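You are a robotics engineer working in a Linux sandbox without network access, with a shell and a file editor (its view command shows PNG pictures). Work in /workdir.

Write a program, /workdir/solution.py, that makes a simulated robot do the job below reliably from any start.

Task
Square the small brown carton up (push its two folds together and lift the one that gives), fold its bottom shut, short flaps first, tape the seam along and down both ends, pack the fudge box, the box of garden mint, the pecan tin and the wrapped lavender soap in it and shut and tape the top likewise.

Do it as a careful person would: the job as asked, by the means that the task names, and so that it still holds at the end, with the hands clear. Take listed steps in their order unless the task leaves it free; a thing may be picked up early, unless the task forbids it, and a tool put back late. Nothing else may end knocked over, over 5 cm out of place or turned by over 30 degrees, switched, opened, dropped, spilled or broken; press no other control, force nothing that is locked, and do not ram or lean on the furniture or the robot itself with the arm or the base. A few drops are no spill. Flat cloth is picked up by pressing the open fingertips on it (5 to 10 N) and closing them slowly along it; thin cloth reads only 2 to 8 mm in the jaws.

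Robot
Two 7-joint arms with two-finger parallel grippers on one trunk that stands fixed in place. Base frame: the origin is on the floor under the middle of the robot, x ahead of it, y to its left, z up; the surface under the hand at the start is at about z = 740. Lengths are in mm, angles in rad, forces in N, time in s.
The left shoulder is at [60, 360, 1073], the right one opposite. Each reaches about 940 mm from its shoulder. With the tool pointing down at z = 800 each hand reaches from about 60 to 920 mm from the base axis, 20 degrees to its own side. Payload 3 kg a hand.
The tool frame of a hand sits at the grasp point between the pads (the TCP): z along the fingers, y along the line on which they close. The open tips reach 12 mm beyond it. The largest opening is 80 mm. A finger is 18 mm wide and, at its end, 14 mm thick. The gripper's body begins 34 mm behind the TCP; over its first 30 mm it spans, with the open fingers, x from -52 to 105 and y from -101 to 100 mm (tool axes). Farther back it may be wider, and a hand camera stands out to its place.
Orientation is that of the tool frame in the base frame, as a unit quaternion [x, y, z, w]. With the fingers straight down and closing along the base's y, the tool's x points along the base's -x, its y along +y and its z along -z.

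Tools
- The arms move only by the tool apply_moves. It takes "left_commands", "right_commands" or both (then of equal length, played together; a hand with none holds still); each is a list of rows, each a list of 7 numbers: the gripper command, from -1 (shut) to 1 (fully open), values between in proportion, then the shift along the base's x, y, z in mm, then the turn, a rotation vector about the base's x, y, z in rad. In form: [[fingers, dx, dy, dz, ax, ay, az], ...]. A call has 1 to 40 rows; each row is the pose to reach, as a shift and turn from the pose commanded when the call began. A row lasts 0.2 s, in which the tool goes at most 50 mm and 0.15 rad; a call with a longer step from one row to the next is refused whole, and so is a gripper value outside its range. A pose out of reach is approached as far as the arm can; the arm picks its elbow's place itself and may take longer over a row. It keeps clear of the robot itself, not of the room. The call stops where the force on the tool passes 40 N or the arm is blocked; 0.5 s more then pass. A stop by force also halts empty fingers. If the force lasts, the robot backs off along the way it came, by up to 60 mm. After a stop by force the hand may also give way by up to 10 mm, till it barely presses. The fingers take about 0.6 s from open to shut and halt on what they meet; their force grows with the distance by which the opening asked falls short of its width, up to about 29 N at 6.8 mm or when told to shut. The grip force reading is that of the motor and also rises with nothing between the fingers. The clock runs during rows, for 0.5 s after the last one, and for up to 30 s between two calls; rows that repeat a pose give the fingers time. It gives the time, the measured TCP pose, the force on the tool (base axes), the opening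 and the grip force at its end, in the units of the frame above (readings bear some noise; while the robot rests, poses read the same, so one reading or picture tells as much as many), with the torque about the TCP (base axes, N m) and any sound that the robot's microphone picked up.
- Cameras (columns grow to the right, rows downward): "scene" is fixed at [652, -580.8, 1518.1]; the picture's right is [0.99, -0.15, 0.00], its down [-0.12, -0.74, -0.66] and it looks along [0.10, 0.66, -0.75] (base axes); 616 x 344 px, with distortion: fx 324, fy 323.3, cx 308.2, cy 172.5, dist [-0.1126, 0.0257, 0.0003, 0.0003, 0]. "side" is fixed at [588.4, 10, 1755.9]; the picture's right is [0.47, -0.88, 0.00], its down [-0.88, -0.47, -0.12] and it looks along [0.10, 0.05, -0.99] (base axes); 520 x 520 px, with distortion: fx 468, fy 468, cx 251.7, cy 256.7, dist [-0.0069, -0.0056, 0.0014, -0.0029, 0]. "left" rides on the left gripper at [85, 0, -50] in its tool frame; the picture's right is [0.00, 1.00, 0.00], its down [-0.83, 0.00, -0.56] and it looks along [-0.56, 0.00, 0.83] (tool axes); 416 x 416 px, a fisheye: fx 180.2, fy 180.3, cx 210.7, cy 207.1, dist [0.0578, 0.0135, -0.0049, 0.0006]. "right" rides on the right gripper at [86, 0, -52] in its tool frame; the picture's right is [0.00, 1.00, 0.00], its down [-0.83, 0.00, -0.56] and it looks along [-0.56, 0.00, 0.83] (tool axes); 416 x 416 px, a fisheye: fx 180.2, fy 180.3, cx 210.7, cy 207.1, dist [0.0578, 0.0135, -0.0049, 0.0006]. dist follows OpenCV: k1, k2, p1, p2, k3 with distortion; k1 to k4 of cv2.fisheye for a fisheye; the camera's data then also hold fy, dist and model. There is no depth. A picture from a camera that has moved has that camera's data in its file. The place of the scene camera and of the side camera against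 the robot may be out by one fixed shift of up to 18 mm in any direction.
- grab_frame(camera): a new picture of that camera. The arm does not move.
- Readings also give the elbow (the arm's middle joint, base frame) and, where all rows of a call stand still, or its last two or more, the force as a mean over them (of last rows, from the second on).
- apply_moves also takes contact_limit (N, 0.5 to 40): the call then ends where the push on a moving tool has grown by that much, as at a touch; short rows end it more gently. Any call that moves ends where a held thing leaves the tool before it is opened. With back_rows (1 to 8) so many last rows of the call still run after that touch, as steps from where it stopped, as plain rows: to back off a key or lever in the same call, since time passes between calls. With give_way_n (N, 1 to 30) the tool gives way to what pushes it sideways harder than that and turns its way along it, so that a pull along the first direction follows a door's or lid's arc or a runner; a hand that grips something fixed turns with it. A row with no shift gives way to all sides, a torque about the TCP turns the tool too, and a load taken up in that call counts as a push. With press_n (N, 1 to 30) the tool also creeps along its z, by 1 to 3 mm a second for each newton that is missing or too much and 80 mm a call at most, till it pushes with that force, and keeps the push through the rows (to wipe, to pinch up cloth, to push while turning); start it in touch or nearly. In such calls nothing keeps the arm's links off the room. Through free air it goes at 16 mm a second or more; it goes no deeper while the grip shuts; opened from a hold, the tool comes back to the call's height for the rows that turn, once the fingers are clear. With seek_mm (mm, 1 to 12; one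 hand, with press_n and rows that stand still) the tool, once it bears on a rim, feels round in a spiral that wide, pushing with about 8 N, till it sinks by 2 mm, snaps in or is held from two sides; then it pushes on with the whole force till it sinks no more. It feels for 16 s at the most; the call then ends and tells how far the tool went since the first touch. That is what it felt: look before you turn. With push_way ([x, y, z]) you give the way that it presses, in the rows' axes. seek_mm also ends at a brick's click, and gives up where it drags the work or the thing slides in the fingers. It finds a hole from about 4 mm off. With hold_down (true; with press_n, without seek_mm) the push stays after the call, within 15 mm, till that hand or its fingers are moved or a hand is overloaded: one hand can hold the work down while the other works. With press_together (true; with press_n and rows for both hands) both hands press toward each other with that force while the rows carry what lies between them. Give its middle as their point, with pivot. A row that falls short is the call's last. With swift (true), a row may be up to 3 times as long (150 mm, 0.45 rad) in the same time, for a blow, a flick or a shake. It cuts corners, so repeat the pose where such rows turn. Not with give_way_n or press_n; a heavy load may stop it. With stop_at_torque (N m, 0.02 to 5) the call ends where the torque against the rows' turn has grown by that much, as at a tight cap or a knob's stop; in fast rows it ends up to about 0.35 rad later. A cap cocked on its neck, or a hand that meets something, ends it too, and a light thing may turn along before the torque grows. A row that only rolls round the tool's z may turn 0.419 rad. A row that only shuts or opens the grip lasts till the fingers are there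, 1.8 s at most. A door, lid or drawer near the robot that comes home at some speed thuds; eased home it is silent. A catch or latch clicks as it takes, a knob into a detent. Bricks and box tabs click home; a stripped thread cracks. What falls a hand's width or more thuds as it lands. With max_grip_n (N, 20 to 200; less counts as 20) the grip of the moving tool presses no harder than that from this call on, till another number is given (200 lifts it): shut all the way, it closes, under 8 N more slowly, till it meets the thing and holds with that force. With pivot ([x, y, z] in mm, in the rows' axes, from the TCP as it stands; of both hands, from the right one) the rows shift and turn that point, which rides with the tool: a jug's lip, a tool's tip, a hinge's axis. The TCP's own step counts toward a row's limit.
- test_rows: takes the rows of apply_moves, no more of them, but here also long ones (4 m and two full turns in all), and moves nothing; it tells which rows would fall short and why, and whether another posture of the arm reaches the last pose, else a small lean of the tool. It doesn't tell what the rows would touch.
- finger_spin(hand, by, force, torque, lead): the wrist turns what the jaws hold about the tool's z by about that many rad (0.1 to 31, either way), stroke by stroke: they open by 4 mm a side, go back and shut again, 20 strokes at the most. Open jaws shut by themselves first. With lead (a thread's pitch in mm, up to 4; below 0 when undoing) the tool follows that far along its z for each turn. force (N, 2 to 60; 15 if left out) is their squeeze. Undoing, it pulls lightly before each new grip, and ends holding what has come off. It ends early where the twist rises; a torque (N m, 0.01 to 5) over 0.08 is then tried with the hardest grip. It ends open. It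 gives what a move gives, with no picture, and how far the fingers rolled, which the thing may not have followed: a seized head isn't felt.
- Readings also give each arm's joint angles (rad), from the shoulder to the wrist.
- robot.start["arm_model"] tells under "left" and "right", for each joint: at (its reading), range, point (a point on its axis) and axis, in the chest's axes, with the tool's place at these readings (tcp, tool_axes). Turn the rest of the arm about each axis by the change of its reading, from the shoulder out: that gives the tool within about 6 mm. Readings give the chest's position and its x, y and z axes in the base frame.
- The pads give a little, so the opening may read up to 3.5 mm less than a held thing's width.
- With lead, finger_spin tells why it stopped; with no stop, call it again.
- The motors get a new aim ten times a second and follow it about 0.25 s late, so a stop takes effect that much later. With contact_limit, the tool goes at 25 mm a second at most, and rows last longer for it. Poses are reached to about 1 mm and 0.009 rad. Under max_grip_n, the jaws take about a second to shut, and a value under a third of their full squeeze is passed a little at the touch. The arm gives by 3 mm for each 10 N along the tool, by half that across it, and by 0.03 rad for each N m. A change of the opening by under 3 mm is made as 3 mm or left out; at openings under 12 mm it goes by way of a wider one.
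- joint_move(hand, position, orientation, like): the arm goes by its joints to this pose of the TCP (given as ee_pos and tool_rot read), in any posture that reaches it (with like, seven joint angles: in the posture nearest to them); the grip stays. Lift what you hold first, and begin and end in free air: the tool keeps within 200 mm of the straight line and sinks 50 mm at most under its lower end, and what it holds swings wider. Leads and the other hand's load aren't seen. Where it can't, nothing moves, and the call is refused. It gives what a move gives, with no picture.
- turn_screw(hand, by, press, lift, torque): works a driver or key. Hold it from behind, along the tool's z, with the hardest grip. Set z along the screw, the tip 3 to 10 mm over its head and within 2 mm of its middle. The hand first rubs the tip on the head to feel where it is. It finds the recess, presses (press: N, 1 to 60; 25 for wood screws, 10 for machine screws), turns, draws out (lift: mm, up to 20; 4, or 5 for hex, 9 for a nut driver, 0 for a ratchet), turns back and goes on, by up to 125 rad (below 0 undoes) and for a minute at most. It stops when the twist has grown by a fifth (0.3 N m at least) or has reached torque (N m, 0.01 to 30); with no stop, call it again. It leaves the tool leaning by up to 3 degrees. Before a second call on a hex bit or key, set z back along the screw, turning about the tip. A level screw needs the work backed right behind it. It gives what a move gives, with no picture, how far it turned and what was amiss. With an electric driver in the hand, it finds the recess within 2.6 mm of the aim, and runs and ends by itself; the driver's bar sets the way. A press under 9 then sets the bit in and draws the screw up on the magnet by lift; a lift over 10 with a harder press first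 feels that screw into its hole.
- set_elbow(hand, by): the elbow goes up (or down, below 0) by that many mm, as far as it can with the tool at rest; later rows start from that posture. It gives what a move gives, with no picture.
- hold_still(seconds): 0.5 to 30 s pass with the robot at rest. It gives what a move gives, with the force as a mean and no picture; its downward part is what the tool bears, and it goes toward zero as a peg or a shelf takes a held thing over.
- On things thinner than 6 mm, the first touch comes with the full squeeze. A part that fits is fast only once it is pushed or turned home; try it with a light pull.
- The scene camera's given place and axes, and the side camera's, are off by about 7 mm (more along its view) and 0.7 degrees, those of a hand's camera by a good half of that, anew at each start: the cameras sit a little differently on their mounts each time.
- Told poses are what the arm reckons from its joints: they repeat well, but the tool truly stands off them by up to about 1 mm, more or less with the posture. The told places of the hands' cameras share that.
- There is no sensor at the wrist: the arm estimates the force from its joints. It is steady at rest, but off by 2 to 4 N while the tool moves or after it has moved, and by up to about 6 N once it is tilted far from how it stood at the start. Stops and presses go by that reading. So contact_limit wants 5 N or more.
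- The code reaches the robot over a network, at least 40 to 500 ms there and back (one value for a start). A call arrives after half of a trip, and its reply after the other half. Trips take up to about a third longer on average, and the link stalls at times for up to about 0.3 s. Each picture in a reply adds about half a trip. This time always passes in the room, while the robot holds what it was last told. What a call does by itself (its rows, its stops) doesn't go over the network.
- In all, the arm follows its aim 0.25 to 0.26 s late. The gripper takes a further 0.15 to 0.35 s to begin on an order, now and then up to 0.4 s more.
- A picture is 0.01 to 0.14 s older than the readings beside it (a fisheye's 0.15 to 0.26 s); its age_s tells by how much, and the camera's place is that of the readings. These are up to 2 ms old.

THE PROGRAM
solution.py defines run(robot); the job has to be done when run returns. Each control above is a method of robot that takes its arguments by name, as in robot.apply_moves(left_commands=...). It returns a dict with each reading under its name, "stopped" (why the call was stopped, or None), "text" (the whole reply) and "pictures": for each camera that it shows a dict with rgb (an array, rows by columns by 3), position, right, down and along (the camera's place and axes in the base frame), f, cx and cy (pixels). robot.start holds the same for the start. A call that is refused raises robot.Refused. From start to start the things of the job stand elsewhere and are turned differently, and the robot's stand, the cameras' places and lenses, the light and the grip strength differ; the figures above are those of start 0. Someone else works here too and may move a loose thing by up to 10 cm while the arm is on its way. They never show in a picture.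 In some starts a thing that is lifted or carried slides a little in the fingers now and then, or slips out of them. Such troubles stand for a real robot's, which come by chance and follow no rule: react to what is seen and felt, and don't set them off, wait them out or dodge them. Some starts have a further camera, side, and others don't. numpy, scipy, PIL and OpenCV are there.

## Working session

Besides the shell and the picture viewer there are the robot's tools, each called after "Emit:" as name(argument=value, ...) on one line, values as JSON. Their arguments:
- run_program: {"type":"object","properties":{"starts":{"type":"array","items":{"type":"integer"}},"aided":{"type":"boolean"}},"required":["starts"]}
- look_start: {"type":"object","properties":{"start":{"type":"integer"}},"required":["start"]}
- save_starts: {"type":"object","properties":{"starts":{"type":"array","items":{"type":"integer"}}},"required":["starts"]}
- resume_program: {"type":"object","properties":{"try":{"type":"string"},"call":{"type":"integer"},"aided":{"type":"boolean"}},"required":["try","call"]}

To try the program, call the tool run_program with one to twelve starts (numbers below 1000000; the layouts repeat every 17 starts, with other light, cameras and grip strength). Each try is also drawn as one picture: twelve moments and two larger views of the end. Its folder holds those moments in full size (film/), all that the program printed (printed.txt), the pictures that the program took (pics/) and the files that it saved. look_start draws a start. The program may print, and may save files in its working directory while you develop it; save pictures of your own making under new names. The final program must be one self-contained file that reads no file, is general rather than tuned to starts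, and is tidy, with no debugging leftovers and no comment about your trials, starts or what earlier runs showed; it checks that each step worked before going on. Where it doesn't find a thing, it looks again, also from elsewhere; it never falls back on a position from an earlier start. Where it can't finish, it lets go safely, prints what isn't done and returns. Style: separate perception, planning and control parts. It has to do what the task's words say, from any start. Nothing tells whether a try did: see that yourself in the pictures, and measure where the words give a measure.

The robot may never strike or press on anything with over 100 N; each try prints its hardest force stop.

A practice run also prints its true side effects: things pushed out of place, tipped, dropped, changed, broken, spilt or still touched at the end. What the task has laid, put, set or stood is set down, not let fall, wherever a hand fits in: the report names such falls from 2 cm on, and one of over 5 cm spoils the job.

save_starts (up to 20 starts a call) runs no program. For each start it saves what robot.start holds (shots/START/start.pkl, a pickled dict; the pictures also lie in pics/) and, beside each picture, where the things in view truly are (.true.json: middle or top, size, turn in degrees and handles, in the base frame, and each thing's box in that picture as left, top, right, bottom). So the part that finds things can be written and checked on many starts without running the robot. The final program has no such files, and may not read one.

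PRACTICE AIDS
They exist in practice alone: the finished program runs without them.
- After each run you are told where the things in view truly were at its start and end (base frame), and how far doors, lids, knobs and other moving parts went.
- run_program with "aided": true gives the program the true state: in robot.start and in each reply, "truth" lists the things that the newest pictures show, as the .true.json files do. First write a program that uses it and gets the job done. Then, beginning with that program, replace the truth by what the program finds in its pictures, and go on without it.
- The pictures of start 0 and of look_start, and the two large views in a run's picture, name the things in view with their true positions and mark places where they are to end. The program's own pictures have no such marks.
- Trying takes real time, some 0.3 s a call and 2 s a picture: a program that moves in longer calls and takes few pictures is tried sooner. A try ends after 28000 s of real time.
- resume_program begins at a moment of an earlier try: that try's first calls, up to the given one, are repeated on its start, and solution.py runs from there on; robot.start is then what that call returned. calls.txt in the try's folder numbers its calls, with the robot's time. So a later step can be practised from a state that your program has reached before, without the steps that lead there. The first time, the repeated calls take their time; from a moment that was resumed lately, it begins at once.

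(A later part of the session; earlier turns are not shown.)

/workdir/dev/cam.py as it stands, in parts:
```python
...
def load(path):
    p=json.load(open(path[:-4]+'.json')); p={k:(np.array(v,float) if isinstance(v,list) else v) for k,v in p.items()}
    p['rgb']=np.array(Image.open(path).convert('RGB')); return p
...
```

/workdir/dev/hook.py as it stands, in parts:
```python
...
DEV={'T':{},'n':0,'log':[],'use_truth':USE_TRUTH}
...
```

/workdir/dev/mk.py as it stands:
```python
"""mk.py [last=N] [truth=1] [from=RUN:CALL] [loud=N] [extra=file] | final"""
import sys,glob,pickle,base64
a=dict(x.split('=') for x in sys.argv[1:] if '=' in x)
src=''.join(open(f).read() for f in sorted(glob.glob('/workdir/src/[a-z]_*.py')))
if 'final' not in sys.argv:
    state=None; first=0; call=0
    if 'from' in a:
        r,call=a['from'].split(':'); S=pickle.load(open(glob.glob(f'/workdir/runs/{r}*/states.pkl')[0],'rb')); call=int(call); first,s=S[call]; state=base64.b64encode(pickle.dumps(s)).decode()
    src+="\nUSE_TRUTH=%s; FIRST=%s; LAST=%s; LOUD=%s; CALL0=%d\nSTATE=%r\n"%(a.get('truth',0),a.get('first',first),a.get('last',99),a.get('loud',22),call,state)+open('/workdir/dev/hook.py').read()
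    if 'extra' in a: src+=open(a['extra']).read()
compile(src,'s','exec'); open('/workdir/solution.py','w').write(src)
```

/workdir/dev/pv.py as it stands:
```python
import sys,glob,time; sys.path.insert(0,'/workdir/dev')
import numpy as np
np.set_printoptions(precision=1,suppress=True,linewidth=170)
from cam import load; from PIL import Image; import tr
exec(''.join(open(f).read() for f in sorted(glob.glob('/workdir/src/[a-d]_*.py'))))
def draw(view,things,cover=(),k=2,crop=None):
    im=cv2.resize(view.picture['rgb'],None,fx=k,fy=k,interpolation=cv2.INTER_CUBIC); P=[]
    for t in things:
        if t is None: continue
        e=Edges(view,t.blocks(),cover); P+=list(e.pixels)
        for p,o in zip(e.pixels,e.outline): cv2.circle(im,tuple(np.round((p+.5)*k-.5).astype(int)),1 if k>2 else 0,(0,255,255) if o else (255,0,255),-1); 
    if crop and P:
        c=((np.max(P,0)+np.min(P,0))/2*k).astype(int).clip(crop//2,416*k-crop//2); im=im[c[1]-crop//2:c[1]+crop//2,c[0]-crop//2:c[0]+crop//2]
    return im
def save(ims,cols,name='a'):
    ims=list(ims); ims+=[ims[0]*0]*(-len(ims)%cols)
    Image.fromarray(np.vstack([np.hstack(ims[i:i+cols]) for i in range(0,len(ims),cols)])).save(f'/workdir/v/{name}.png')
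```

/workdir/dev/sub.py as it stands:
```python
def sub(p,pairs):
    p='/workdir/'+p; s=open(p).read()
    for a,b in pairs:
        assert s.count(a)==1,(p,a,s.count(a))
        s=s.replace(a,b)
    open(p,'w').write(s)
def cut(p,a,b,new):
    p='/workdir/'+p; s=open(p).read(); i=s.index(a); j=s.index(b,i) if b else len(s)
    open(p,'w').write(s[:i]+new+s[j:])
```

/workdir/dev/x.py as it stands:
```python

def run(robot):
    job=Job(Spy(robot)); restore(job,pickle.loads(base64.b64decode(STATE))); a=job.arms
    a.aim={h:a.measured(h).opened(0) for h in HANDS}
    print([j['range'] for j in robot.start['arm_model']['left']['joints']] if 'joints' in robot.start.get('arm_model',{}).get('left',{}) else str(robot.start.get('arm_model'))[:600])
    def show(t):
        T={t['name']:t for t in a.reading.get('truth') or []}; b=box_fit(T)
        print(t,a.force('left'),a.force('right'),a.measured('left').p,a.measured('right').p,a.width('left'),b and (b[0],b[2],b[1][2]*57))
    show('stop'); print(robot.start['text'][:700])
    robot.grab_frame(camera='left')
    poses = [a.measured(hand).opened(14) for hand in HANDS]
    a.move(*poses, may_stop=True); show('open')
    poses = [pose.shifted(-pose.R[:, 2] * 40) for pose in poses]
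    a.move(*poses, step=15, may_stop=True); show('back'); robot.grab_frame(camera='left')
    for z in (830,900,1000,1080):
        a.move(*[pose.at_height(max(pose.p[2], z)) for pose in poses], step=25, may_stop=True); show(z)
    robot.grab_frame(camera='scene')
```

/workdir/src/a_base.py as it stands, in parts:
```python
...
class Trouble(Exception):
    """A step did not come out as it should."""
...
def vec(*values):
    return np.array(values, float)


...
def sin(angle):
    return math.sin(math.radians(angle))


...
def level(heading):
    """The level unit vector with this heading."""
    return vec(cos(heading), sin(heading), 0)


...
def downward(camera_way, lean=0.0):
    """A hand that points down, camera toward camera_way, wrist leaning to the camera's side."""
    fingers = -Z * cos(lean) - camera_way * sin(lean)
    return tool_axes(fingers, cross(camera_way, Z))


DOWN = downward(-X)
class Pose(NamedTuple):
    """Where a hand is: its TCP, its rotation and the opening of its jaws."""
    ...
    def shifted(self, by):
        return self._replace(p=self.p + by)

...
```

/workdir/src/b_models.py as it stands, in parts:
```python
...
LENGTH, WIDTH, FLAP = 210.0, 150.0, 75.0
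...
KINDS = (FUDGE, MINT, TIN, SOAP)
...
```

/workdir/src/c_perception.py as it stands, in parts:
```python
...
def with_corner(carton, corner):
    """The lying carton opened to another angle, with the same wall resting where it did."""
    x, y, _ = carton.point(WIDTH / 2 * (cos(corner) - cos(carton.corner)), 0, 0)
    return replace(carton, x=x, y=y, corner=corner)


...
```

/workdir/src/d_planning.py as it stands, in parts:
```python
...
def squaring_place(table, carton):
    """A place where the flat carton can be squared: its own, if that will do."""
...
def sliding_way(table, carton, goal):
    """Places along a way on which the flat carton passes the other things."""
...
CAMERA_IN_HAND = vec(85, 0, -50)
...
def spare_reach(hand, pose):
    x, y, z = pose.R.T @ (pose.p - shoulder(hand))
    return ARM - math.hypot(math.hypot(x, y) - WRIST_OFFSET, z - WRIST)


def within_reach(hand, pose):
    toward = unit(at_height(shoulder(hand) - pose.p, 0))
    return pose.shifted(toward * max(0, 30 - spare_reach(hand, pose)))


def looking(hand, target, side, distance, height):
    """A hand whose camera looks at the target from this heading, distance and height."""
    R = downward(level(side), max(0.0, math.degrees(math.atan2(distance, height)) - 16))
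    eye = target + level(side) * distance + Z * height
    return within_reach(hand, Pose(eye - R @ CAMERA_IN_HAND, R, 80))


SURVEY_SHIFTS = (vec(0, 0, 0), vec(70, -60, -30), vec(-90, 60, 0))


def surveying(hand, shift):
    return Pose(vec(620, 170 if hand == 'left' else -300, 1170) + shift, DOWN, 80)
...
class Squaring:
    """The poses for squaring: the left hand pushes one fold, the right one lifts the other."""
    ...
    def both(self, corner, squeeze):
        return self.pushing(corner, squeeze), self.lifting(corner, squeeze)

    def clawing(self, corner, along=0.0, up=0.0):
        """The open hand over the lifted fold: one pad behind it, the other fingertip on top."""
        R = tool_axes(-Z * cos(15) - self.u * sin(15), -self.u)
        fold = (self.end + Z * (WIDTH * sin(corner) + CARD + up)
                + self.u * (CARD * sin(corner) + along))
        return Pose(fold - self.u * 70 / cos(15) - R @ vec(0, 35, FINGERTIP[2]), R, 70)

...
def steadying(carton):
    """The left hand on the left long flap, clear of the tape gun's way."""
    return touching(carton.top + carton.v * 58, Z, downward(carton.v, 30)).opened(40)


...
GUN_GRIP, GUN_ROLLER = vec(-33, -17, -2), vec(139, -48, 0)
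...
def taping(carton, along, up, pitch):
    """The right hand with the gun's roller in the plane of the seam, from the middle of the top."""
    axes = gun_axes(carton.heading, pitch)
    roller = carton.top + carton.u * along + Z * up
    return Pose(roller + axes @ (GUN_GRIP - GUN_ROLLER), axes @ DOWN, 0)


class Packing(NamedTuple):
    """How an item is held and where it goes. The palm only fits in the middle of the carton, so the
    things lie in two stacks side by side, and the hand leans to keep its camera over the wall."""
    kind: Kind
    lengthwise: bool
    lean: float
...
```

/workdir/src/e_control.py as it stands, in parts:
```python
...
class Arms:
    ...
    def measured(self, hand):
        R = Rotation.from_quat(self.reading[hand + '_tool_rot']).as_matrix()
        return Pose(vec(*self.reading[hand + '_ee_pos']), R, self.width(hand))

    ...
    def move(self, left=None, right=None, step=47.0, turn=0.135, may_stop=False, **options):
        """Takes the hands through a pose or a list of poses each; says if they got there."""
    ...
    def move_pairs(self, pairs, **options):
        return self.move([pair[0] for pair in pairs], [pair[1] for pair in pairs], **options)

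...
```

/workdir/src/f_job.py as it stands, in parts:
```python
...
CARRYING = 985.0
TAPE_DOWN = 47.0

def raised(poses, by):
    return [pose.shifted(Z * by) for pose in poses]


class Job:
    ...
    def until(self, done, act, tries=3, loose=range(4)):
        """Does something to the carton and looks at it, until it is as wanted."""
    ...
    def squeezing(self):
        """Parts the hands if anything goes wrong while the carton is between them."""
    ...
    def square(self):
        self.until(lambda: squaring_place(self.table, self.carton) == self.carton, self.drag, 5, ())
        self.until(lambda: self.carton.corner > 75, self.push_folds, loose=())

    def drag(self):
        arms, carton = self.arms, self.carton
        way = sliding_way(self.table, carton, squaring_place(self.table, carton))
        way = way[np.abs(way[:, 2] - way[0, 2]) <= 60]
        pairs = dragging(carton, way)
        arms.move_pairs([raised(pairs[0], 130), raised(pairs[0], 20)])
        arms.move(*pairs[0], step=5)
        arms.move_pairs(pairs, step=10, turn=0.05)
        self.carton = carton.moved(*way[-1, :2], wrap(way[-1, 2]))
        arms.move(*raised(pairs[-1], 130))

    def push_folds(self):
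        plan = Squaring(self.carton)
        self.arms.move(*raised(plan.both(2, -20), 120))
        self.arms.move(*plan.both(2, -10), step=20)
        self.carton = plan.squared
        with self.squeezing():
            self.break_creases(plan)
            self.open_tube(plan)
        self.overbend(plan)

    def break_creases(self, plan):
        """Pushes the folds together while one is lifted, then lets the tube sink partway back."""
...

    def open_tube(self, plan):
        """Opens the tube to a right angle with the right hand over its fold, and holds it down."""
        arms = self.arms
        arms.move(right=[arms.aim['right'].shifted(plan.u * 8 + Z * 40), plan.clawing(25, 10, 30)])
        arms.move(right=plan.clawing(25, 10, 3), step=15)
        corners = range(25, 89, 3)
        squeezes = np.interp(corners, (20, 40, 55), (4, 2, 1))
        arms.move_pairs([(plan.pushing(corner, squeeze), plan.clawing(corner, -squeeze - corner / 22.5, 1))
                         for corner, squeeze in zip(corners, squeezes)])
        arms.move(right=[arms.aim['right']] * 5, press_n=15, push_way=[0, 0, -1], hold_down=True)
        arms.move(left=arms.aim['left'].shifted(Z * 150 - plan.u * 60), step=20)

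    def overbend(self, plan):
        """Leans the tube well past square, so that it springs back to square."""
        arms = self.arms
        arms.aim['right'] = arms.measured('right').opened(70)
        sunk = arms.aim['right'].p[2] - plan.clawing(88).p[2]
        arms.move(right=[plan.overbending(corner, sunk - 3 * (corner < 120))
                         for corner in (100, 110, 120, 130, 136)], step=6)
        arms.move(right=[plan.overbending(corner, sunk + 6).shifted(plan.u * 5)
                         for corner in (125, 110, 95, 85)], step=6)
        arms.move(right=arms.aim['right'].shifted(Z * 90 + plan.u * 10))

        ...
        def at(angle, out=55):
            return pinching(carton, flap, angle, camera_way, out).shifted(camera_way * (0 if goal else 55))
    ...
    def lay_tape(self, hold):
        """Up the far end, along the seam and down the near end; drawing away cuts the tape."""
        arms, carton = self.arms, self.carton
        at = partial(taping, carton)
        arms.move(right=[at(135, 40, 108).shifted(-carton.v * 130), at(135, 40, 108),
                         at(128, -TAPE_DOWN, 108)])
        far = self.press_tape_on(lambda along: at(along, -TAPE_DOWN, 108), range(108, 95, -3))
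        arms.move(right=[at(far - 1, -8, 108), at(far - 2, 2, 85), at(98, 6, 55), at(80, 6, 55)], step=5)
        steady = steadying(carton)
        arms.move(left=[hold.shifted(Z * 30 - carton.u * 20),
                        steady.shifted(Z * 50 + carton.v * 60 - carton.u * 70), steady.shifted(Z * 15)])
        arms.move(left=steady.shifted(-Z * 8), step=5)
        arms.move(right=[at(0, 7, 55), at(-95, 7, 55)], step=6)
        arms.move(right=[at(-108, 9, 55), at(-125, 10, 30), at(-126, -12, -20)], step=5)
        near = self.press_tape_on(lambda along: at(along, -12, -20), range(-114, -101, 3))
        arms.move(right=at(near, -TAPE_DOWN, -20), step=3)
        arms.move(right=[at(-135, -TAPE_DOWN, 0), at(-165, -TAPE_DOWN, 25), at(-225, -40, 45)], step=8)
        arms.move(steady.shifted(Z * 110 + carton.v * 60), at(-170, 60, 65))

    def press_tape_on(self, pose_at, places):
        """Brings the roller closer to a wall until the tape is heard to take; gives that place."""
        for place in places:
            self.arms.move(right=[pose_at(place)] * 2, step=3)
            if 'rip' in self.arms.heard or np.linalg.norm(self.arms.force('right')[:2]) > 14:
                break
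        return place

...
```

```bash
cd /workdir; cat dev/hook.py; cat dev/lk.py; cat dev/sub.py; cat dev/x_chunk.py; ls dev runs | head -150
```

```text
# ---------------- development only
import pickle, base64, os, sys, time
np.set_printoptions(precision=1, suppress=True, linewidth=200)
N_ = 'small brown carton'
def box_fit(T):
    th=None
    for n in ('left','right','back'):
        if N_+' %s wall'%n in T: th=T[N_+' %s wall'%n]['now']; th=180-th if n=='back' else th
    if th is None: th=DEV.get('th',90)
    DEV['th']=th
    e=vec(cos(th),0,sin(th)); n=vec(sin(th),0,-cos(th))
    mid={'front':-75*e-1.75*Z,'back':75*e+1.75*Z,'left':vec(-105,0,0)-1.75*n,'right':vec(105,0,0)+1.75*n}
    A=[];B=[]
    for s,m in mid.items():
        k=N_ if s=='front' else N_+' %s wall'%s
        if k in T: A.append(m); B.append(T[k]['centre'])
        for end,sg in (('bottom',-1),('top',1)):
            k=N_+' %s %s flap'%(s,end)
            if k in T: A.append(m+vec(0,sg*(50.5 if s in('front','back') else 47),0)); B.append(T[k]['pivot'])
    A=np.array(A,float);B=np.array(B,float)
    if len(A)<3: return None
    Q=Rotation.align_vectors(B-B.mean(0),A-A.mean(0))[0].as_matrix()
    return B.mean(0)-Q@A.mean(0),Q,th
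def true_carton(T,like):
    b=box_fit(T)
    if b is None: return None
    c,Q,th=b
    if abs(Q[2,2])>.7: st=LYING; hd=heading_of(Q[:,0])
    elif abs(Q[2,0])>.7: st=ON_END; hd=heading_of(-Q[:,1])
    else: st=ON_FLAPS if c[2]>830 else UPRIGHT; hd=heading_of(Q[:,0]); th=th if Q[2,1]<0 else 180-th
    k=replace(like,x=c[0],y=c[1],heading=like.heading+wrap(hd-like.heading,180),stance=st,corner=th); F=list(k.flaps)
    for i in range(4):
        for n,t in T.items():
            if n.endswith(' flap') and np.linalg.norm(vec(*t['pivot'])-k.hinge(i)[0])<25: F[i]=t['now']
    return replace(k,flaps=tuple(F))
def say(c): return '%s(%.0f,%.0f,%.0f) c%.0f F%s'%(c.stance[-4:],c.x,c.y,c.heading,c.corner,[round(a) for a in c.flaps]) if c else 'None'
DEV={'T':{},'n':0,'log':[],'use_truth':USE_TRUTH}
class Spy:
    def __init__(s,r): s.r=r; s.start=r.start; s.Refused=r.Refused; s.n=CALL0; s.note(r.start)
    def note(s,o):
        for t in o.get('truth') or []: DEV['T'][t['name']]=t
        DEV['time']=o.get('time_s',DEV.get('time'))
    def __getattr__(s,name):
        def f(**k):
            s.n+=1; DEV['n']=s.n
            o=getattr(s.r,name)(**k)
            if name=='grab_frame': s.note(o)
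            else: DEV['time']=o['time_s']
            if name=='joint_move': print('    #%d jm'%s.n,k['hand'],DEV['q'][k['hand']][2],'->',round(o[k['hand']+'_joint angles'][2],1))
            if name!='grab_frame': DEV['q']={h:np.round(o[h+'_joint angles'],1).tolist() for h in HANDS}
            if name=='apply_moves':
                fr=sys._getframe(1)
                while fr and type(fr.f_locals.get('self')).__name__!='Job': fr=fr.f_back
                where='%s:%d'%(fr.f_code.co_name,fr.f_lineno) if fr else ''
                ex=[l[:110] for l in o['text'].split('\n') if 'heard' in l or 'reach' in l or 'short' in l or 'itself' in l]
                F=[np.linalg.norm(o[h+'_ft_force']) for h in HANDS]
                if o['stopped'] or ex or max(F)>LOUD: print('    #%d %s F%s%s w%.1f,%.1f'%(s.n,where,np.round(o['left_ft_force']).astype(int),np.round(o['right_ft_force']).astype(int),o['left_gripper_width'],o['right_gripper_width']),(o['stopped'] or '')[:90],*ex)
            return o
        return f
_find=find_carton
def find_carton(views,guesses,loose):
    t0=time.time(); c=_find(views,guesses,loose); T=DEV['T']; tc=true_carton(T,c or guesses[0]) if T else None
    DEV['log'].append(dict(pics=[v.picture for v in views],guesses=[dict(g.__dict__) for g in guesses],loose=list(loose),truth=tc and dict(tc.__dict__),n=DEV['n'],cams=[(v.camera.balance,v.camera.mount) for v in views],T=dict(T)))
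    print('  look #%d t%.0f %s a%.2f'%(DEV['n'],DEV['time'],say(c),agreement(views,c) if c else 0),'| true',say(tc),'%.1fs'%(time.time()-t0))
    return tc if DEV['use_truth'] and tc else c
def _watch(name):
    f=globals()[name]
    def g(*a,**k):
        o=f(*a,**k); it=name=='find_item'; views=a[1] if it else a[0]; t=DEV['T'].get(a[0].name if it else 'blue tape gun')
        print('  %s #%d'%(a[0].name[-8:] if it else 'gun',DEV['n']),o and '(%.0f,%.0f,%.0f) a%.2f'%(o.x,o.y,o.heading,agreement(views,o,a[4] if len(a)>4 else ())),'err',t and o and vec(o.x-t['centre'][0],o.y-t['centre'][1],wrap(o.heading-t['yaw'],90)),t and (t['centre'] if not o else '',t['foot_top_z'],t['tilt']))
        DEV['log'].append(dict(pics=[v.picture for v in views],what=name,kind=it and a[0].name,n=DEV['n'],cams=[(v.camera.balance,v.camera.mount) for v in views],T=dict(DEV['T'])))
        return o
    globals()[name]=g
_watch('find_item'); _watch('find_gun')
_tape=tape_shares
def tape_shares(views,c):
    o=_tape(views,c); print('  TAPE #%d'%DEV['n'],np.round(o,2).tolist(),say(c),'a%.2f'%agreement(views,c))
    DEV['log'].append(dict(pics=[v.picture for v in views],what='tape',carton=dict(c.__dict__),n=DEV['n'],cams=[(v.camera.balance,v.camera.mount) for v in views],T=dict(DEV['T'])))
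    return o
_views=Job.views_from
def views_from(self,poses): DEV['T']={k:v for k,v in DEV['T'].items() if not k.startswith(N_)}; return _views(self,poses)
Job.views_from=views_from
def state_of(job):
    d=lambda t: t and dict(t.__dict__)
    return dict(carton=d(job.carton),gun=d(job.gun),table=d(job.table),cams={h:d(c) for h,c in job.cameras.items()},items={k.name:i and (i.x,i.y,i.heading,i.foot) for k,i in job.items.items()},aim={h:tuple(p) for h,p in job.arms.aim.items()},
      extra={k:v for k,v in job.__dict__.items() if isinstance(v,(int,float,bool))})
def restore(job,s):
    def mk(cls,d): o=object.__new__(cls); o.__dict__.update(d); return o
    job.carton=Carton(**s['carton']); job.gun=Gun(**s['gun']); job.table=mk(Table,s['table']); job.cameras={h:mk(Camera,d) for h,d in s['cams'].items()}
    job.items={k:Item(*s['items'][k.name][:3],k,s['items'][k.name][3]) for k in KINDS}; job.arms.aim={h:Pose(*p) for h,p in s['aim'].items()}; job.__dict__.update(s['extra'])
def run(robot):
    job=Job(Spy(robot)); steps=job.steps(); states={}; cur=[0]
    if STATE: restore(job,pickle.loads(base64.b64decode(STATE)))
    _look=Job.look
    def look(self,*a,**k):
        _look(self,*a,**k); states[DEV['n']]=(cur[0],state_of(job))
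    Job.look=look
    try:
        for k,(name,step) in enumerate(steps):
            if FIRST<=k<=LAST:
                cur[0]=k; print('== %d %s #%d t%.0f'%(k,name,DEV['n'],DEV['time']))
                if k: states[DEV['n']]=(k,state_of(job))
                step()
                if k==0: print('  edge',job.table.edge,say(job.carton),*[c.mount for c in job.cameras.values()])
        states[DEV['n']]=(LAST+1,state_of(job)); print('== end #%d t%.0f'%(DEV['n'],DEV['time']))
    except (Trouble,robot.Refused) as e:
        print('FAILED',e); job.withdraw()
    finally:
        print('.'*3000)
        pickle.dump(states,open('states.pkl','wb')); pickle.dump(DEV['log'],open('looks.pkl','wb'))
from pv import *
import pickle
def views_of(L):
    out=[]
    for p,(b,m) in zip(L['pics'],L['cams']):
        c=Camera(p); c.balance=b; c.mount=m; out.append(View(p,c))
    return out
def looks(run): return pickle.load(open(glob.glob(f'/workdir/runs/{run}*/looks.pkl')[0],'rb'))
def say(c): return '%s(%.0f,%.0f,%.0f) c%.0f F%s'%(c.stance[-4:],c.x,c.y,c.heading,c.corner,[round(a) for a in c.flaps]) if c else 'None'
def sub(p,pairs):
    p='/workdir/'+p; s=open(p).read()
    for a,b in pairs:
        assert s.count(a)==1,(p,a,s.count(a))
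        s=s.replace(a,b)
    open(p,'w').write(s)
def cut(p,a,b,new):
    p='/workdir/'+p; s=open(p).read(); i=s.index(a); j=s.index(b,i) if b else len(s)
    open(p,'w').write(s[:i]+new+s[j:])

_play=Arms._play
def play(self,rows,options):
    fr=sys._getframe(1)
    while fr and type(fr.f_locals.get('self')).__name__!='Job': fr=fr.f_back
    n=max(map(len,rows.values()))
    if not fr or fr.f_code.co_name not in CHUNK or options or n<8: return _play(self,rows,options)
    k=CHUNK[fr.f_code.co_name]
    for i in range(0,n,k):
        f=_play(self,{h:r[i:i+k] for h,r in rows.items()},options)
        T={t['name']:t for t in self.reading.get('truth') or []}; b=box_fit(T)
        print('      L%d r%d'%(fr.f_lineno,i+k),*[np.round(self.force(h)).astype(int) for h in HANDS],*[np.round(self.measured(h).p-self.aim[h].p).astype(int) for h in HANDS],'z%.0f'%self.aim['right'].p[2],b and (np.round(b[0]).astype(int),b[2],round(math.degrees(math.asin(b[1][2,0])))))
        if f: return f
Arms._play=play
dev:
br.py
cal.py
cam.py
e1.py
e10.py
e11.py
e12.py
e13.py
e14.py
e15.py
e2.py
e3.py
e4.py
e5.py
e6.py
e7.py
e8.py
e9.py
hook.py
ik.py
lay.py
lib0.py
lk.py
mk.py
mont.py
pv.py
reach.py
reg.py
rep.sh
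sub.py
survey.py
t.py
tr.py
up.py
x.py
x_chunk.py

runs:
002_start0
003_start0
004_start8
005_start8
006_start8
007_start8
008_start8
009_start8
010_start8
011_start8
012_start8
013_start8
014_start8
015_start8
016_start8
017_start8
018_start8
019_start8
020_start8
021_start8
022_start8
023_start8
024_start8
025_start8
026_start8
027_start8
028_start8
029_start8
030_start8
031_start8
032_start8
033_start8
034_start8
035_start8
036_start8
037_start8
038_start8
039_start8
040_start8
041_start8
042_start8
043_start8
044_start8
045_start8
046_start8
047_start8
048_start8
049_start8
050_start8
051_start8
052_start8
053_start8
054_start8
055_start8
056_start8
057_start8
058_start8
059_start8
060_start8
061_start8
062_start8
063_start8
064_start0
064_start1
064_start2
064_start3
064_start4
064_start5
064_start6
064_start7
064_start8
065_start1
066_start27
066_start33
066_start5
066_start8
067_start4
068_start2
068_start4
069_start2
070_start2
071_start2
072_start2
073_start0
073_start1
073_start16
073_start5
```

```bash
cd /workdir; grep -v '^\.\.\.\.' runs/073_start16/printed.txt | head -80 | cut -c1-220
```

```text
== 0 finding the things #0 t0
  gun #12 (662,-467,-4) a0.64 err [-1.7 -2.6 -0.2] ('', [740.0, 798.0], 0)
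  udge box #12 (637,131,46) a0.98 err [ 2.5 -3.6 -0.4] ('', [744.0, 776.0], 0)
  den mint #12 (566,206,44) a0.95 err [ 4.1  2.1 -2. ] ('', [744.0, 784.0], 0)
  ecan tin #12 (716,208,-3) a0.61 err [15.2  2.7 41.4] ('', [744.0, 782.0], 0)
  der soap #12 (639,276,-45) a0.67 err [ 6.2  4.7 -1.3] ('', [744.0, 770.0], 0)
  edge 456.0 ying(681,-95,-6) c2 F[0, 0, 0, 0] [-3.5 -2.5 -8.1 -0.3  0.2  0.5] [-4.2  0.3  1.6 -0.1  0.2  0.4]
== 1 squaring the carton #12 t17
  look #19 t35 ying(650,-168,-61) c2 F[0, -1, 1, 0] a0.92 | true ying(650,-167,-60) c2 F[0, 0, 0, 0] 0.5s
    #20 jm right 0.1 -> 0.1
    #22 drag:1357 F[-5  4 14][-8 -2 21] w0.0,0.0 
  look #27 t51 ying(650,-160,-94) c2 F[0, -1, 1, 0] a0.94 | true ying(651,-159,-94) c2 F[0, 0, 0, 0] 0.5s
    #28 jm right 0.0 -> 0.0
    #31 break_creases:1375 F[ 1 27  4][ -3 -28   4] w0.0,0.0 
  look #44 t108 ying(660,-76,-95) c35 F[0, 0, 0, 0] a0.86 | true ying(658,-75,-94) c35 F[0, 0, 0, 0] 3.1s
    #45 jm right 0.2 -> -0.9
    #47 push_folds:1365 F[0 0 1][-1  1  2] w9.8,0.0 stopped in row 7 (left hand): the force on the tool passed its limit at 40 N (the readings
Starting the step anew: stopped in row 7 (left hand): the force on the tool passed its limit at 40 N (the readings are from after the stop); the commanded pose is now the measured one.
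  look #53 t134 ying(661,-62,-95) c23 F[1, 0, -1, 0] a0.88 | true ying(661,-62,-95) c22 F[0, 0, 0, 0] 0.5s
    #56 break_creases:1375 F[ 2 23  4][ -6 -26   8] w0.0,0.0 
  look #69 t190 ying(653,-138,-96) c81 F[0, 0, -2, 0] a0.78 | true ying(653,-137,-96) c81 F[0, 0, 0, 0] 0.5s
    #70 jm left 1.1 -> 0.5
== 2 standing the carton up #70 t194
  look #79 t214 laps(626,-109,-92) c80 F[-2, 1, 2, 1] a0.78 | true laps(625,-108,-91) c79 F[0, 0, 1, 0] 1.0s
== 3 folding the bottom shut #79 t214
    #81 fold_short_flaps:1452 F[ -1 -10   4][ 1 14 18] w0.0,0.0 
  look #86 t244 laps(628,-111,-89) c88 F[100, 99, -2, -2] a0.69 | true laps(627,-110,-88) c87 F[101, 100, -2, -1] 1.0s
  look #96 t267 laps(620,-141,-21) c87 F[92, 90, -3, 0] a0.82 | true laps(620,-140,-20) c87 F[95, 94, -2, -1] 0.9s
  look #103 t288 laps(621,-141,-21) c86 F[92, 90, 51, 53] a0.73 | true laps(620,-139,-21) c87 F[92, 89, 49, 52] 0.6s
== 4 taping the bottom #103 t288
  gun #109 (664,-465,-4) a0.63 err [-0.1 -1.   0.1] ('', [740.0, 798.0], 0)
    #113 take_gun:1557 F[-2  2  9][1 0 1] w79.5,0.0 stopped in row 16 (right hand): the held thing left the tool; the commanded pose is now th
Starting the step anew: stopped in row 16 (right hand): the held thing left the tool; the commanded pose is now the measured one.
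  TAPE #119 [0.0, 0.0, 0.0] laps(617,-139,-20) c88 F[92, 90, 90, 90] a0.65
  look #122 t327 laps(617,-138,-20) c86 F[92, 90, 54, 50] a0.76 | true laps(617,-137,-19) c87 F[92, 89, 53, 52] 0.6s
    #123 jm right 0.1 -> -0.7
  gun #129 (747,-425,-93) a0.75 err [-2.9 -1.7 -0.6] ('', [740.0, 798.0], 0)
  gun #134 (748,-424,-92) a0.62 err [-2.  -0.8 -0.4] ('', [740.0, 798.0], 0)
    #142 press_tape_on:1543 F[-3  2 10][ 8 -3 -2] w79.3,22.6  heard: rip
    #143 lay_tape:1528 F[-3  2 10][ 5 -3 -3] w79.6,22.9  heard: rip
    #145 lay_tape:1530 F[0 1 1][ 0 -1 -2] w40.4,22.2  heard: rip, snap
    #147 lay_tape:1533 F[-3  1  6][1 0 5] w40.8,23.7  heard: rip, rip
    #148 lay_tape:1534 F[-3  1  6][1 0 2] w40.8,23.2  right hand out of reach, approached as far as the arm can: row 16 (row 16: joint 2, 6 at its end (1 is at the 
    #150 put_gun_back:1567 F[-2  2  7][ 1 -1  1] w40.5,22.1  heard: snap
Starting the step anew: a hand could not reach its place.
  TAPE #158 [0.65, 0.38, 0.0] laps(597,-128,-35) c86 F[92, 90, 90, 90] a0.30
  look #161 t442 laps(508,-68,-34) c87 F[92, 90, 84, 85] a0.78 | true laps(506,-67,-33) c87 F[92, 90, 90, 90] 1.5s
    #162 jm left 1.5 -> 0.7
    #163 jm right 0.9 -> -0.7
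    #165 tape_seam:1514 F[-5  6 24][-1  0  2] w79.5,80.0 
    #166 view_from:1237 F[-5  6 24][0 0 1] w79.5,80.0 
    #168 view_from:1237 F[-5  6 24][0 0 1] w79.5,80.0 
    #169 view_from:1237 F[-3  3 24][ 0 -1  2] w79.5,80.0 
  gun #170 (746,-430,-93) a0.58 err [-2.3 -0.6 -0.1] ('', [740.0, 798.0], 0)
    #171 take_gun:1552 F[-5  5 25][-1 -1  1] w79.5,43.9 
    #172 take_gun:1552 F[-4  5 24][-2  0  1] w79.5,43.9 
    #173 take_gun:1553 F[-5  5 25][-1  1  0] w79.5,43.9 
    #174 take_gun:1554 F[-4  4 24][-1  0  2] w79.5,22.1 
    #175 take_gun:1557 F[-5  6 25][-1  0 -3] w79.5,22.1 
    #176 take_gun:1558 F[-5  5 25][ 1  0 -3] w79.5,22.1 
    #177 lay_tape:1525 F[-1  1 22][ 1  1 -2] w79.5,22.1 
    #178 press_tape_on:1543 F[-3  3 24][ 6 -4 -3] w79.5,22.5  heard: rip
    #179 lay_tape:1528 F[-4  2 24][ 3 -2  0] w79.5,22.9  heard: rip, rip
    #183 lay_tape:1533 F[-2  2 22][-1  1 13] w39.8,22.5  right hand out of reach, approached as far as the arm can: row 26 (row 26: joint 3, 5 at its end (1 is at the  heard: rip, rip, rip, rip
    #184 put_gun_back:1566 F[-3  2 22][ 0  0 -3] w39.6,22.1 
    #185 put_gun_back:1567 F[-2  1  4][-2  2  3] w39.4,23.6 stopped in row 34 (right hand): the force on the tool passed its limit at 40 N (the readin heard: snap
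Starting the step anew: stopped in row 34 (right hand): the force on the tool passed its limit at 40 N (the readings are from after the stop); the commanded pose is now the measured one.
    #186 withdraw:1309 F[-1  1  2][-1  1  9] w39.4,0.0 stopped in row 1 (right hand): the force on the tool changed by as much as was asked; the 
  TAPE #192 [0.8, 1.0, 0.0] laps(507,-68,-34) c88 F[92, 90, 89, 89] a0.74
  look #195 t552 laps(507,-68,-34) c86 F[92, 90, 84, 68] a0.75 | true laps(507,-66,-33) c87 F[92, 90, 90, 90] 0.6s
    #196 jm left 2.5 -> 0.3
    #197 jm right 0.9 -> -0.4
FAILED the tape does not lie along the seam and down both ends
```

```bash
cd /workdir; python - <<'E'
import pickle
S=pickle.load(open('runs/073_start16/states.pkl','rb')); print(list(S))
E
sed -n 26,46p runs/073_start16/calls.txt | cut -c1-150
(echo "CHUNK={'break_creases':4,'open_tube':4,'overbend':4}"; cat dev/x_chunk.py) > dev/x.py; python dev/mk.py from=073_start16:28 last=1 extra=dev/x.py
```

```text
[12, 20, 28, 45, 53, 70, 79, 86, 96, 103, 123, 163, 197]
26 51.7 s grab_frame
27 52.3 s grab_frame
28 54.8 s joint_move
29 60.1 s apply_moves
30 62.4 s apply_moves
31 65.2 s apply_moves
32 71.9 s apply_moves
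33 75.9 s apply_moves
34 79.4 s apply_moves
35 80.7 s apply_moves
36 86.2 s apply_moves
37 88.0 s apply_moves
38 90.8 s apply_moves
39 95.7 s apply_moves
40 101.2 s apply_moves
41 102.5 s apply_moves
42 107.8 s apply_moves
43 108.2 s grab_frame
44 108.8 s grab_frame
45 114.7 s joint_move
46 120.2 s apply_moves
```

Emit:
resume_program(try="073_start16", call=28, aided=true)

```text
start 16: the program ran to its end; ended at 208 s after 74 calls; force stops 2, the hardest at 72 N; side effects: cp tray was pushed out of place; picture: runs/074_start16/film.png
truly, at the start (base frame, mm): small brown carton middle [607.0, -87.0, 742.0], turned -6.0 degrees; fudge box middle [634.0, 135.0, 760.0], turned 46.0 degrees; small brown carton inside top [602.0, -131.0, 818.0], turned -6.0 degrees; box of garden mint middle [562.0, 204.0, 764.0], turned 46.0 degrees; pecan tin middle [701.0, 205.0, 763.0], turned 46.0 degrees; wrapped lavender soap middle [633.0, 271.0, 757.0], turned 46.0 degrees; small brown carton left bottom flap middle [568.0, -168.0, 748.0], turned to 0.0 degrees (shut 90.0, open 0.0); small brown carton front bottom flap middle [597.0, -175.0, 742.0], turned to 0.0 degrees (shut 90.0, open 0.0); wooden gift tray middle [629.0, 202.0, 745.0], turned 46.0 degrees; small brown carton left wall middle [577.0, -84.0, 748.0], turned to 2.0 degrees (shut 90.0, open 0.0); small brown carton back bottom flap middle [746.0, -191.0, 751.0], turned to 0.0 degrees (shut 90.0, open 0.0); small brown carton back wall middle [756.0, -102.0, 751.0], turned to 178.0 degrees (shut 90.0, open 0.0); small brown carton left top flap middle [586.0, 1.0, 748.0], turned to 0.0 degrees (shut 90.0, open 0.0); lid middle [650.0, 560.0, 1010.0], turned 90.0 degrees; small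 brown carton front top flap middle [616.0, 2.0, 742.0], turned to 0.0 degrees (shut 90.0, open 0.0); water bottle middle [650.0, 560.0, 906.0], turned 90.0 degrees
truly, at the end (base frame, mm): small brown carton middle [669.0, 23.0, 742.0], turned -95.0 degrees; fudge box middle [635.0, 215.0, 760.0], turned 46.0 degrees; small brown carton inside top [625.0, 27.0, 818.0], turned -95.0 degrees; box of garden mint middle [572.0, 279.0, 764.0], turned 45.0 degrees; pecan tin middle [712.0, 276.0, 763.0], turned 44.0 degrees; wrapped lavender soap middle [645.0, 343.0, 757.0], turned 45.0 degrees; small brown carton back bottom flap middle [568.0, -109.0, 798.0], turned to 0.4 degrees (shut 90.0, open 0.0); small brown carton left bottom flap middle [588.0, 66.0, 772.0], turned to 0.0 degrees (shut 90.0, open 0.0); small brown carton back wall middle [656.0, -117.0, 798.0], turned to 159.4 degrees (shut 90.0, open 0.0); small brown carton left wall middle [672.0, 58.0, 772.0], turned to 20.6 degrees (shut 90.0, open 0.0); small brown carton right wall middle [653.0, -152.0, 768.0], turned to 20.6 degrees (shut 90.0, open 0.0); small brown carton right bottom flap middle [568.0, -144.0, 768.0], turned to -0.0 degrees (shut 90.0, open 0.0); small brown carton front bottom flap middle [581.0, 31.0, 742.0], turned to 0.2 degrees (shut 90.0, open 0.0); small brown carton back top flap middle [745.0, -125.0, 798.0], turned to 0.0 degrees (shut 90.0, open 0.0); small brown carton left top flap middle [757.0, 50.0, 772.0], turned to 0.3 degrees (shut 90.0, open 0.0); small brown carton right top flap middle [737.0, -160.0, 768.0], turned to -0.0 degrees (shut 90.0, open 0.0)
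truly, parts that move: small brown carton left bottom flap turns from 90 (shut) to 0 (open) degrees: 0 at the start, 0 to 0 on the way, 0 at the end; small brown carton front bottom flap turns from 90 (shut) to 0 (open) degrees: 0 at the start, 0 to 0.2 on the way, 0.2 at the end; small brown carton left wall turns from 90 (shut) to 0 (open) degrees: 2 at the start, 2 to 91.8 on the way, 20.6 at the end; small brown carton back bottom flap turns from 90 (shut) to 0 (open) degrees: 0 at the start, 0 to 0.5 on the way, 0.4 at the end; small brown carton back wall turns from 90 (shut) to 0 (open) degrees: 178 at the start, 88.2 to 178 on the way, 159.4 at the end; small brown carton left top flap turns from 90 (shut) to 0 (open) degrees: 0 at the start, 0 to 0.4 on the way, 0.3 at the end; small brown carton front top flap turns from 90 (shut) to 0 (open) degrees: 0 at the start, 0 to 0.1 on the way, 0.1 at the end; small brown carton back top flap turns from 90 (shut) to 0 (open) degrees: 0 at the start, 0 to 0 on the way, 0 at the end
.....................................................................................................................................................................................................................................................................................................................................................................................................................................................................................................................................................................................................................................................................................................................................................................................................................................................................................................................................................................................................................................................................................................................................................................................................................................................................................................................................................................................................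..............................................................................................................................................................................................................................................................................................................................................................................................................................................................................................................................................................................................................................................................................................................................................................................................................................................................................................................................................................................................................................................................................................................................................................................................
```

```bash
cd /workdir; grep -v '^\.\.\.\.' runs/074_start16/printed.txt | head -40 | cut -c1-200
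```

```text
== 1 squaring the carton #0 t55
      L1375 r4 [-1  4  0] [-1 -2  2] [0 1 0] [ 0 -1  0] z754 (array([ 652, -160,  746]), 2.0, 0)
    #32 break_creases:1375 F[ 0 22  3][ -3 -23   4] w0.0,0.0 
      L1375 r8 [ 0 22  3] [ -3 -23   4] [ 2 12  0] [  0 -11   0] z754 (array([ 652, -159,  746]), 2.0, 0)
    #33 break_creases:1375 F[ 0 26  4][ -4 -28   4] w0.0,0.0 
      L1375 r12 [ 0 26  4] [ -4 -28   4] [ 3 14  0] [ -1 -13   0] z754 (array([ 653, -159,  746]), 2.0, 0)
    #34 break_creases:1378 F[ 2 23  4][ -2 -22   3] w0.0,0.0 
      L1378 r4 [ 2 23  4] [ -2 -22   3] [ 3 13  0] [ -1 -10   1] z775 (array([ 653, -160,  757]), 10.199999999999989, 0)
      L1378 r8 [ 1 16  2] [ -3 -14   2] [2 8 0] [-1 -6  1] z795 (array([ 651, -163,  767]), 18.599999999999994, 0)
      L1378 r12 [ 1  9 -1] [-1 -8  5] [ 0  4 -1] [ 0 -3  0] z822 (array([ 650, -170,  783]), 30.80000000000001, -1)
      L1378 r16 [0 8 0] [-2 -7  5] [ 0  4 -1] [ 0 -3  2] z847 (array([ 649, -180,  799]), 45.099999999999994, -2)
      L1378 r20 [-1  5  0] [-2 -4  2] [ 0  2 -1] [ 1 -2  1] z869 (array([ 648, -192,  811]), 58.099999999999994, -3)
      L1378 r24 [-1  4  2] [ 0 -2  2] [0 0 0] [0 0 0] z885 (array([ 647, -204,  821]), 71.1, -4)
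      L1378 r28 [-1  3  0] [-2 -2  0] [0 0 0] [0 0 0] z895 (array([ 646, -217,  826]), 81.9, -4)
      L1378 r32 [-1  3  1] [-1 -1  0] [ 0  1 -1] [0 0 0] z897 (array([ 646, -221,  826]), 84.3, -4)
      L1379 r4 [-1  3  0] [-1 -2  1] [0 1 0] [0 0 0] z884 (array([ 647, -202,  820]), 65.4, -3)
      L1379 r8 [0 1 0] [-2  0  3] [0 1 0] [0 0 0] z860 (array([ 648, -187,  804]), 50.599999999999994, -2)
      L1379 r12 [ 0 -1  1] [0 0 1] [0 1 0] [0 0 0] z828 (array([ 649, -174,  785]), 32.900000000000006, 0)
      L1379 r16 [0 0 2] [-1 -2  2] [-1  0  0] [0 0 0] z800 (array([ 649, -168,  776]), 25.5, 0)
      L1384 r4 [-1  1  2] [-1  0  1] [0 0 0] [0 0 0] z841 (array([ 649, -168,  776]), 25.5, 0)
      L1384 r8 [-1  1  1] [-1  0  2] [0 0 0] [0 0 0] z842 (array([ 649, -168,  776]), 25.5, 0)
      L1384 r12 [-1  1  1] [0 0 1] [0 0 0] [0 0 0] z843 (array([ 649, -168,  776]), 25.5, 0)
      L1384 r16 [-1  1  1] [ 0 -1  2] [0 0 0] [0 0 0] z843 (array([ 649, -168,  776]), 25.5, 0)
      L1388 r4 [ 1 13 -1] [ -1 -10   7] [ 1  6 -2] [ 1 -5  3] z834 (array([ 650, -173,  789]), 36.19999999999999, -1)
      L1388 r8 [ 1  9 -1] [-2 -9  9] [ 1  6 -2] [ 1 -4  4] z858 (array([ 649, -183,  803]), 49.599999999999994, -2)
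      L1388 r12 [ 1  9 -3] [-1 -7  7] [ 1  5 -2] [ 1 -2  4] z878 (array([ 649, -195,  814]), 62.5, -3)
      L1388 r16 [-1  5 -3] [-1 -6  8] [ 1  3 -2] [ 1 -1  4] z891 (array([ 648, -207,  822]), 75.2, -4)
      L1388 r20 [ 0  5 -2] [ 0 -4  8] [ 1  3 -2] [1 0 4] z899 (array([ 647, -220,  826]), 87.7, -4)
      L1388 r24 [ 0 10 -2] [-2 -9  7] [2 5 0] [ 1 -3  4] z900 (array([ 647, -227,  827]), 91.8, -4)
      L1391 r4 [0 3 1] [-2 -5  7] [0 1 0] [ -1   2 -19] z904 (array([ 648, -197,  812]), 64.1, 0)
      L1391 r8 [-1  1  2] [-2 -1  2] [-1  0  1] [ -2   4 -22] z904 (array([ 648, -187,  807]), 58.0, 0)
      L1391 r12 [-1  1  3] [-2 -1  2] [0 0 0] [ -2   4 -22] z904 (array([ 648, -185,  806]), 56.599999999999994, 0)
      L1398 r4 [-1  1  2] [-1 -2  1] [0 0 0] [1 0 0] z878 (array([ 650, -161,  804]), 53.7, 0)
      L1398 r8 [-1  1  2] [0 0 1] [0 0 0] [0 0 0] z872 (array([ 652, -135,  801]), 49.80000000000001, 0)
      L1398 r12 [-2  1  2] [-2 -1  4] [0 0 0] [0 0 0] z864 (array([ 653, -114,  800]), 48.0, 0)
      L1398 r16 [-2  1  2] [ 0 -3  3] [0 0 0] [ 0 -1  1] z851 (array([655, -93, 795]), 42.599999999999994, 0)
      L1398 r20 [-2  1  2] [ 0 -2  3] [0 0 0] [ 0 -1  0] z836 (array([656, -75, 787]), 35.19999999999999, 0)
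      L1400 r4 [-2  0  2] [-1  0  1] [0 0 0] [0 0 0] z853 (array([656, -75, 788]), 35.5, 0)
      L1400 r8 [-2  0  2] [0 0 2] [0 0 0] [ 1 -1  0] z867 (array([656, -75, 788]), 35.5, 0)
      L1400 r12 [-2  0  2] [ 0 -1  0] [0 0 0] [0 0 0] z879 (array([656, -75, 788]), 35.5, 0)
```

```bash
cd /workdir/dev; ls ../runs/073_start16; python - <<'E'
from sub import *
sub('src/d_planning.py',[
('''    R = downward(level(side), max(0.0, math.degrees(math.atan2(distance, height)) - 16))
    eye = target + level(side) * distance + Z * height
    return within_reach(hand, Pose(eye - R @ CAMERA_IN_HAND, R, 80))
''','''    eye = target + level(side) * distance + Z * height
    for lean in np.linspace(max(0.0, math.degrees(math.atan2(distance, height)) - 16), -10, 6):
        R = downward(level(side), lean)
        pose = Pose(eye - R @ CAMERA_IN_HAND, R, 80)
        if spare_reach(hand, pose) > 30:
            break
    return within_reach(hand, pose)
'''),
('''    return Pose(roller + axes @ (GUN_GRIP - GUN_ROLLER), axes @ DOWN, 0)
''','''    return Pose(roller + axes @ (GUN_GRIP - GUN_ROLLER), axes @ DOWN, 0)


def taping_way(carton, *stations):
    """The poses from one station of the roller to the next, each as along, up and pitch."""
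    return [taping(carton, *station) for start, end in zip(stations, stations[1:])
            for station in np.linspace(start, end, 2 + int(abs(end[2] - start[2]) / 8))[1:]]
'''),
])
sub('src/f_job.py',[
('''        self.until(lambda: squaring_place(self.table, self.carton) == self.carton, self.drag, 5, ())
        self.until(lambda: self.carton.corner > 75, self.push_folds, loose=())

    def drag(self):
        arms, carton = self.arms, self.carton
        way = sliding_way(self.table, carton, squaring_place(self.table, carton))
''','''        self.until(lambda: self.carton.corner > 75, self.place_or_push, 8, ())

    def place_or_push(self):
        flat = with_corner(self.carton, 2)
        goal = squaring_place(self.table, flat)
        if goal == flat:
            self.push_folds()
        else:
            self.drag(flat, goal)

    def drag(self, carton, goal):
        arms = self.arms
        way = sliding_way(self.table, carton, goal)
'''),
('''        arms.move_pairs([raised(pairs[0], 130), raised(pairs[0], 20)])
''','''        height = WIDTH * sin(self.carton.corner)
        arms.move_pairs([raised(pairs[0], height + 125), raised(pairs[0], height + 15)])
'''),
('''        plan = Squaring(self.carton)
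        self.arms.move(*raised(plan.both(2, -20), 120))
        self.arms.move(*plan.both(2, -10), step=20)
        self.carton = plan.squared
        with self.squeezing():
            self.break_creases(plan)
            self.open_tube(plan)
        self.overbend(plan)
''','''        arms, corner = self.arms, self.carton.corner
        plan = Squaring(self.carton)
        arms.move(*raised(plan.both(corner, -20), 120))
        arms.move(*plan.both(corner, -10), step=20)
        self.carton = plan.squared
        with self.squeezing():
            if corner < 20:
                self.break_creases(plan)
            self.open_tube(plan, max(corner, 25))
        self.overbend(plan)
'''),
('''    def open_tube(self, plan):''','''    def open_tube(self, plan, first):'''),
('''plan.clawing(25, 10, 30)])
        arms.move(right=plan.clawing(25, 10, 3), step=15)
        corners = range(25, 89, 3)
''','''plan.clawing(first, 10, 30)])
        arms.move(right=plan.clawing(first, 10, 3), step=15)
        corners = np.arange(88, first - 1, -3)[::-1]
'''),
('''press_n=15, push_way=[0, 0, -1], hold_down=True)
        arms.move(left=arms.aim['left'].shifted(Z * 150 - plan.u * 60), step=20)
''','''press_n=24, push_way=[0, 0, -1], hold_down=True)
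        arms.move(left=arms.aim['left'].shifted(Z * 150 - plan.u * 60), step=20)
        if arms.measured('right').p[2] < arms.aim['right'].p[2] - 9:
            raise Trouble('the tube sank back')
'''),
('''sunk - 3 * (corner < 120))''','''sunk + np.interp(corner, (110, 130), (-1, 3)))'''),
('''sunk + 6).shifted''','''sunk + 9).shifted'''),
('TAPE_DOWN = 47.0','FAR_DOWN, NEAR_DOWN = 44.0, 47.0'),
])
cut('src/f_job.py',"        at = partial(taping, carton)\n","    def press_tape_on",'''        at, through = partial(taping, carton), partial(taping_way, carton)
        arms.move(right=[at(135, 40, 108).shifted(-carton.v * 130), at(135, 40, 108),
                         at(128, -FAR_DOWN, 108)])
        far = self.press_tape_on(lambda along: at(along, -FAR_DOWN, 108), range(108, 95, -3))
        arms.move(right=through((far, -FAR_DOWN, 108), (far - 1, -8, 108), (far - 2, 0, 85),
                                (98, 4, 55), (80, 6, 55)), step=5)
        steady = steadying(carton)
        arms.move(left=[hold.shifted(Z * 30 - carton.u * 20),
                        steady.shifted(Z * 50 + carton.v * 60 - carton.u * 70), steady.shifted(Z * 15)])
        arms.move(left=steady.shifted(-Z * 8), step=5)
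        arms.move(right=[at(0, 7, 55), at(-95, 7, 55)], step=6)
        arms.move(right=through((-95, 7, 55), (-108, 8, 55), (-121, 7, 30), (-123, -12, -20)), step=8)
        near = self.press_tape_on(lambda along: at(along, -12, -20), range(-117, -101, 3))
        arms.move(right=at(near, -NEAR_DOWN, -20), step=3)
        arms.move(right=through((near, -NEAR_DOWN, -20), (-135, -NEAR_DOWN, -10),
                                (-160, -NEAR_DOWN, 25), (-220, -40, 45)), step=12)
        arms.move(steady.shifted(Z * 110 + carton.v * 60), at(-170, 60, 65))

''')
sub('dev/hook.py',[
("""            if name=='apply_moves':
""","""            if name=='apply_moves':
                in_hand(o,s.n)
"""),
("class Spy:","""def in_hand(o,n):
    T={t['name']:t for t in o.get('truth') or []}
    for h,names in (('right',['blue tape gun']),('left',[k.name for k in KINDS])):
        w=o[h+'_gripper_width']; p=vec(*o[h+'_ee_pos']); R=Rotation.from_quat(o[h+'_tool_rot']).as_matrix()
        if o[h+'_grip_force']<8 or w<12: DEV.pop('held'+h,0); continue
        near=[T[k] for k in names if k in T and np.linalg.norm(vec(*T[k]['centre'])-p)<70]
        if not near: continue
        t=min(near,key=lambda t:np.linalg.norm(vec(*t['centre'])-p)); q=R.T@(vec(*t['centre'])-p); old=DEV.get('held'+h)
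        if old is None or np.linalg.norm(q-old)>2.5: print('    #%d %s in hand'%(n,t['name'][-8:]),q,'w%.1f'%w,'SLID' if old is not None else ''); DEV['held'+h]=q
class Spy:"""),
])
E
cd ..; (echo "CHUNK={'overbend':4}"; cat dev/x_chunk.py) > dev/x.py; python dev/mk.py from=073_start16:28 last=1 extra=dev/x.py
```

```text
calls.txt
film
film.png
looks.pkl
pics
printed.txt
solution.py
states.pkl
```

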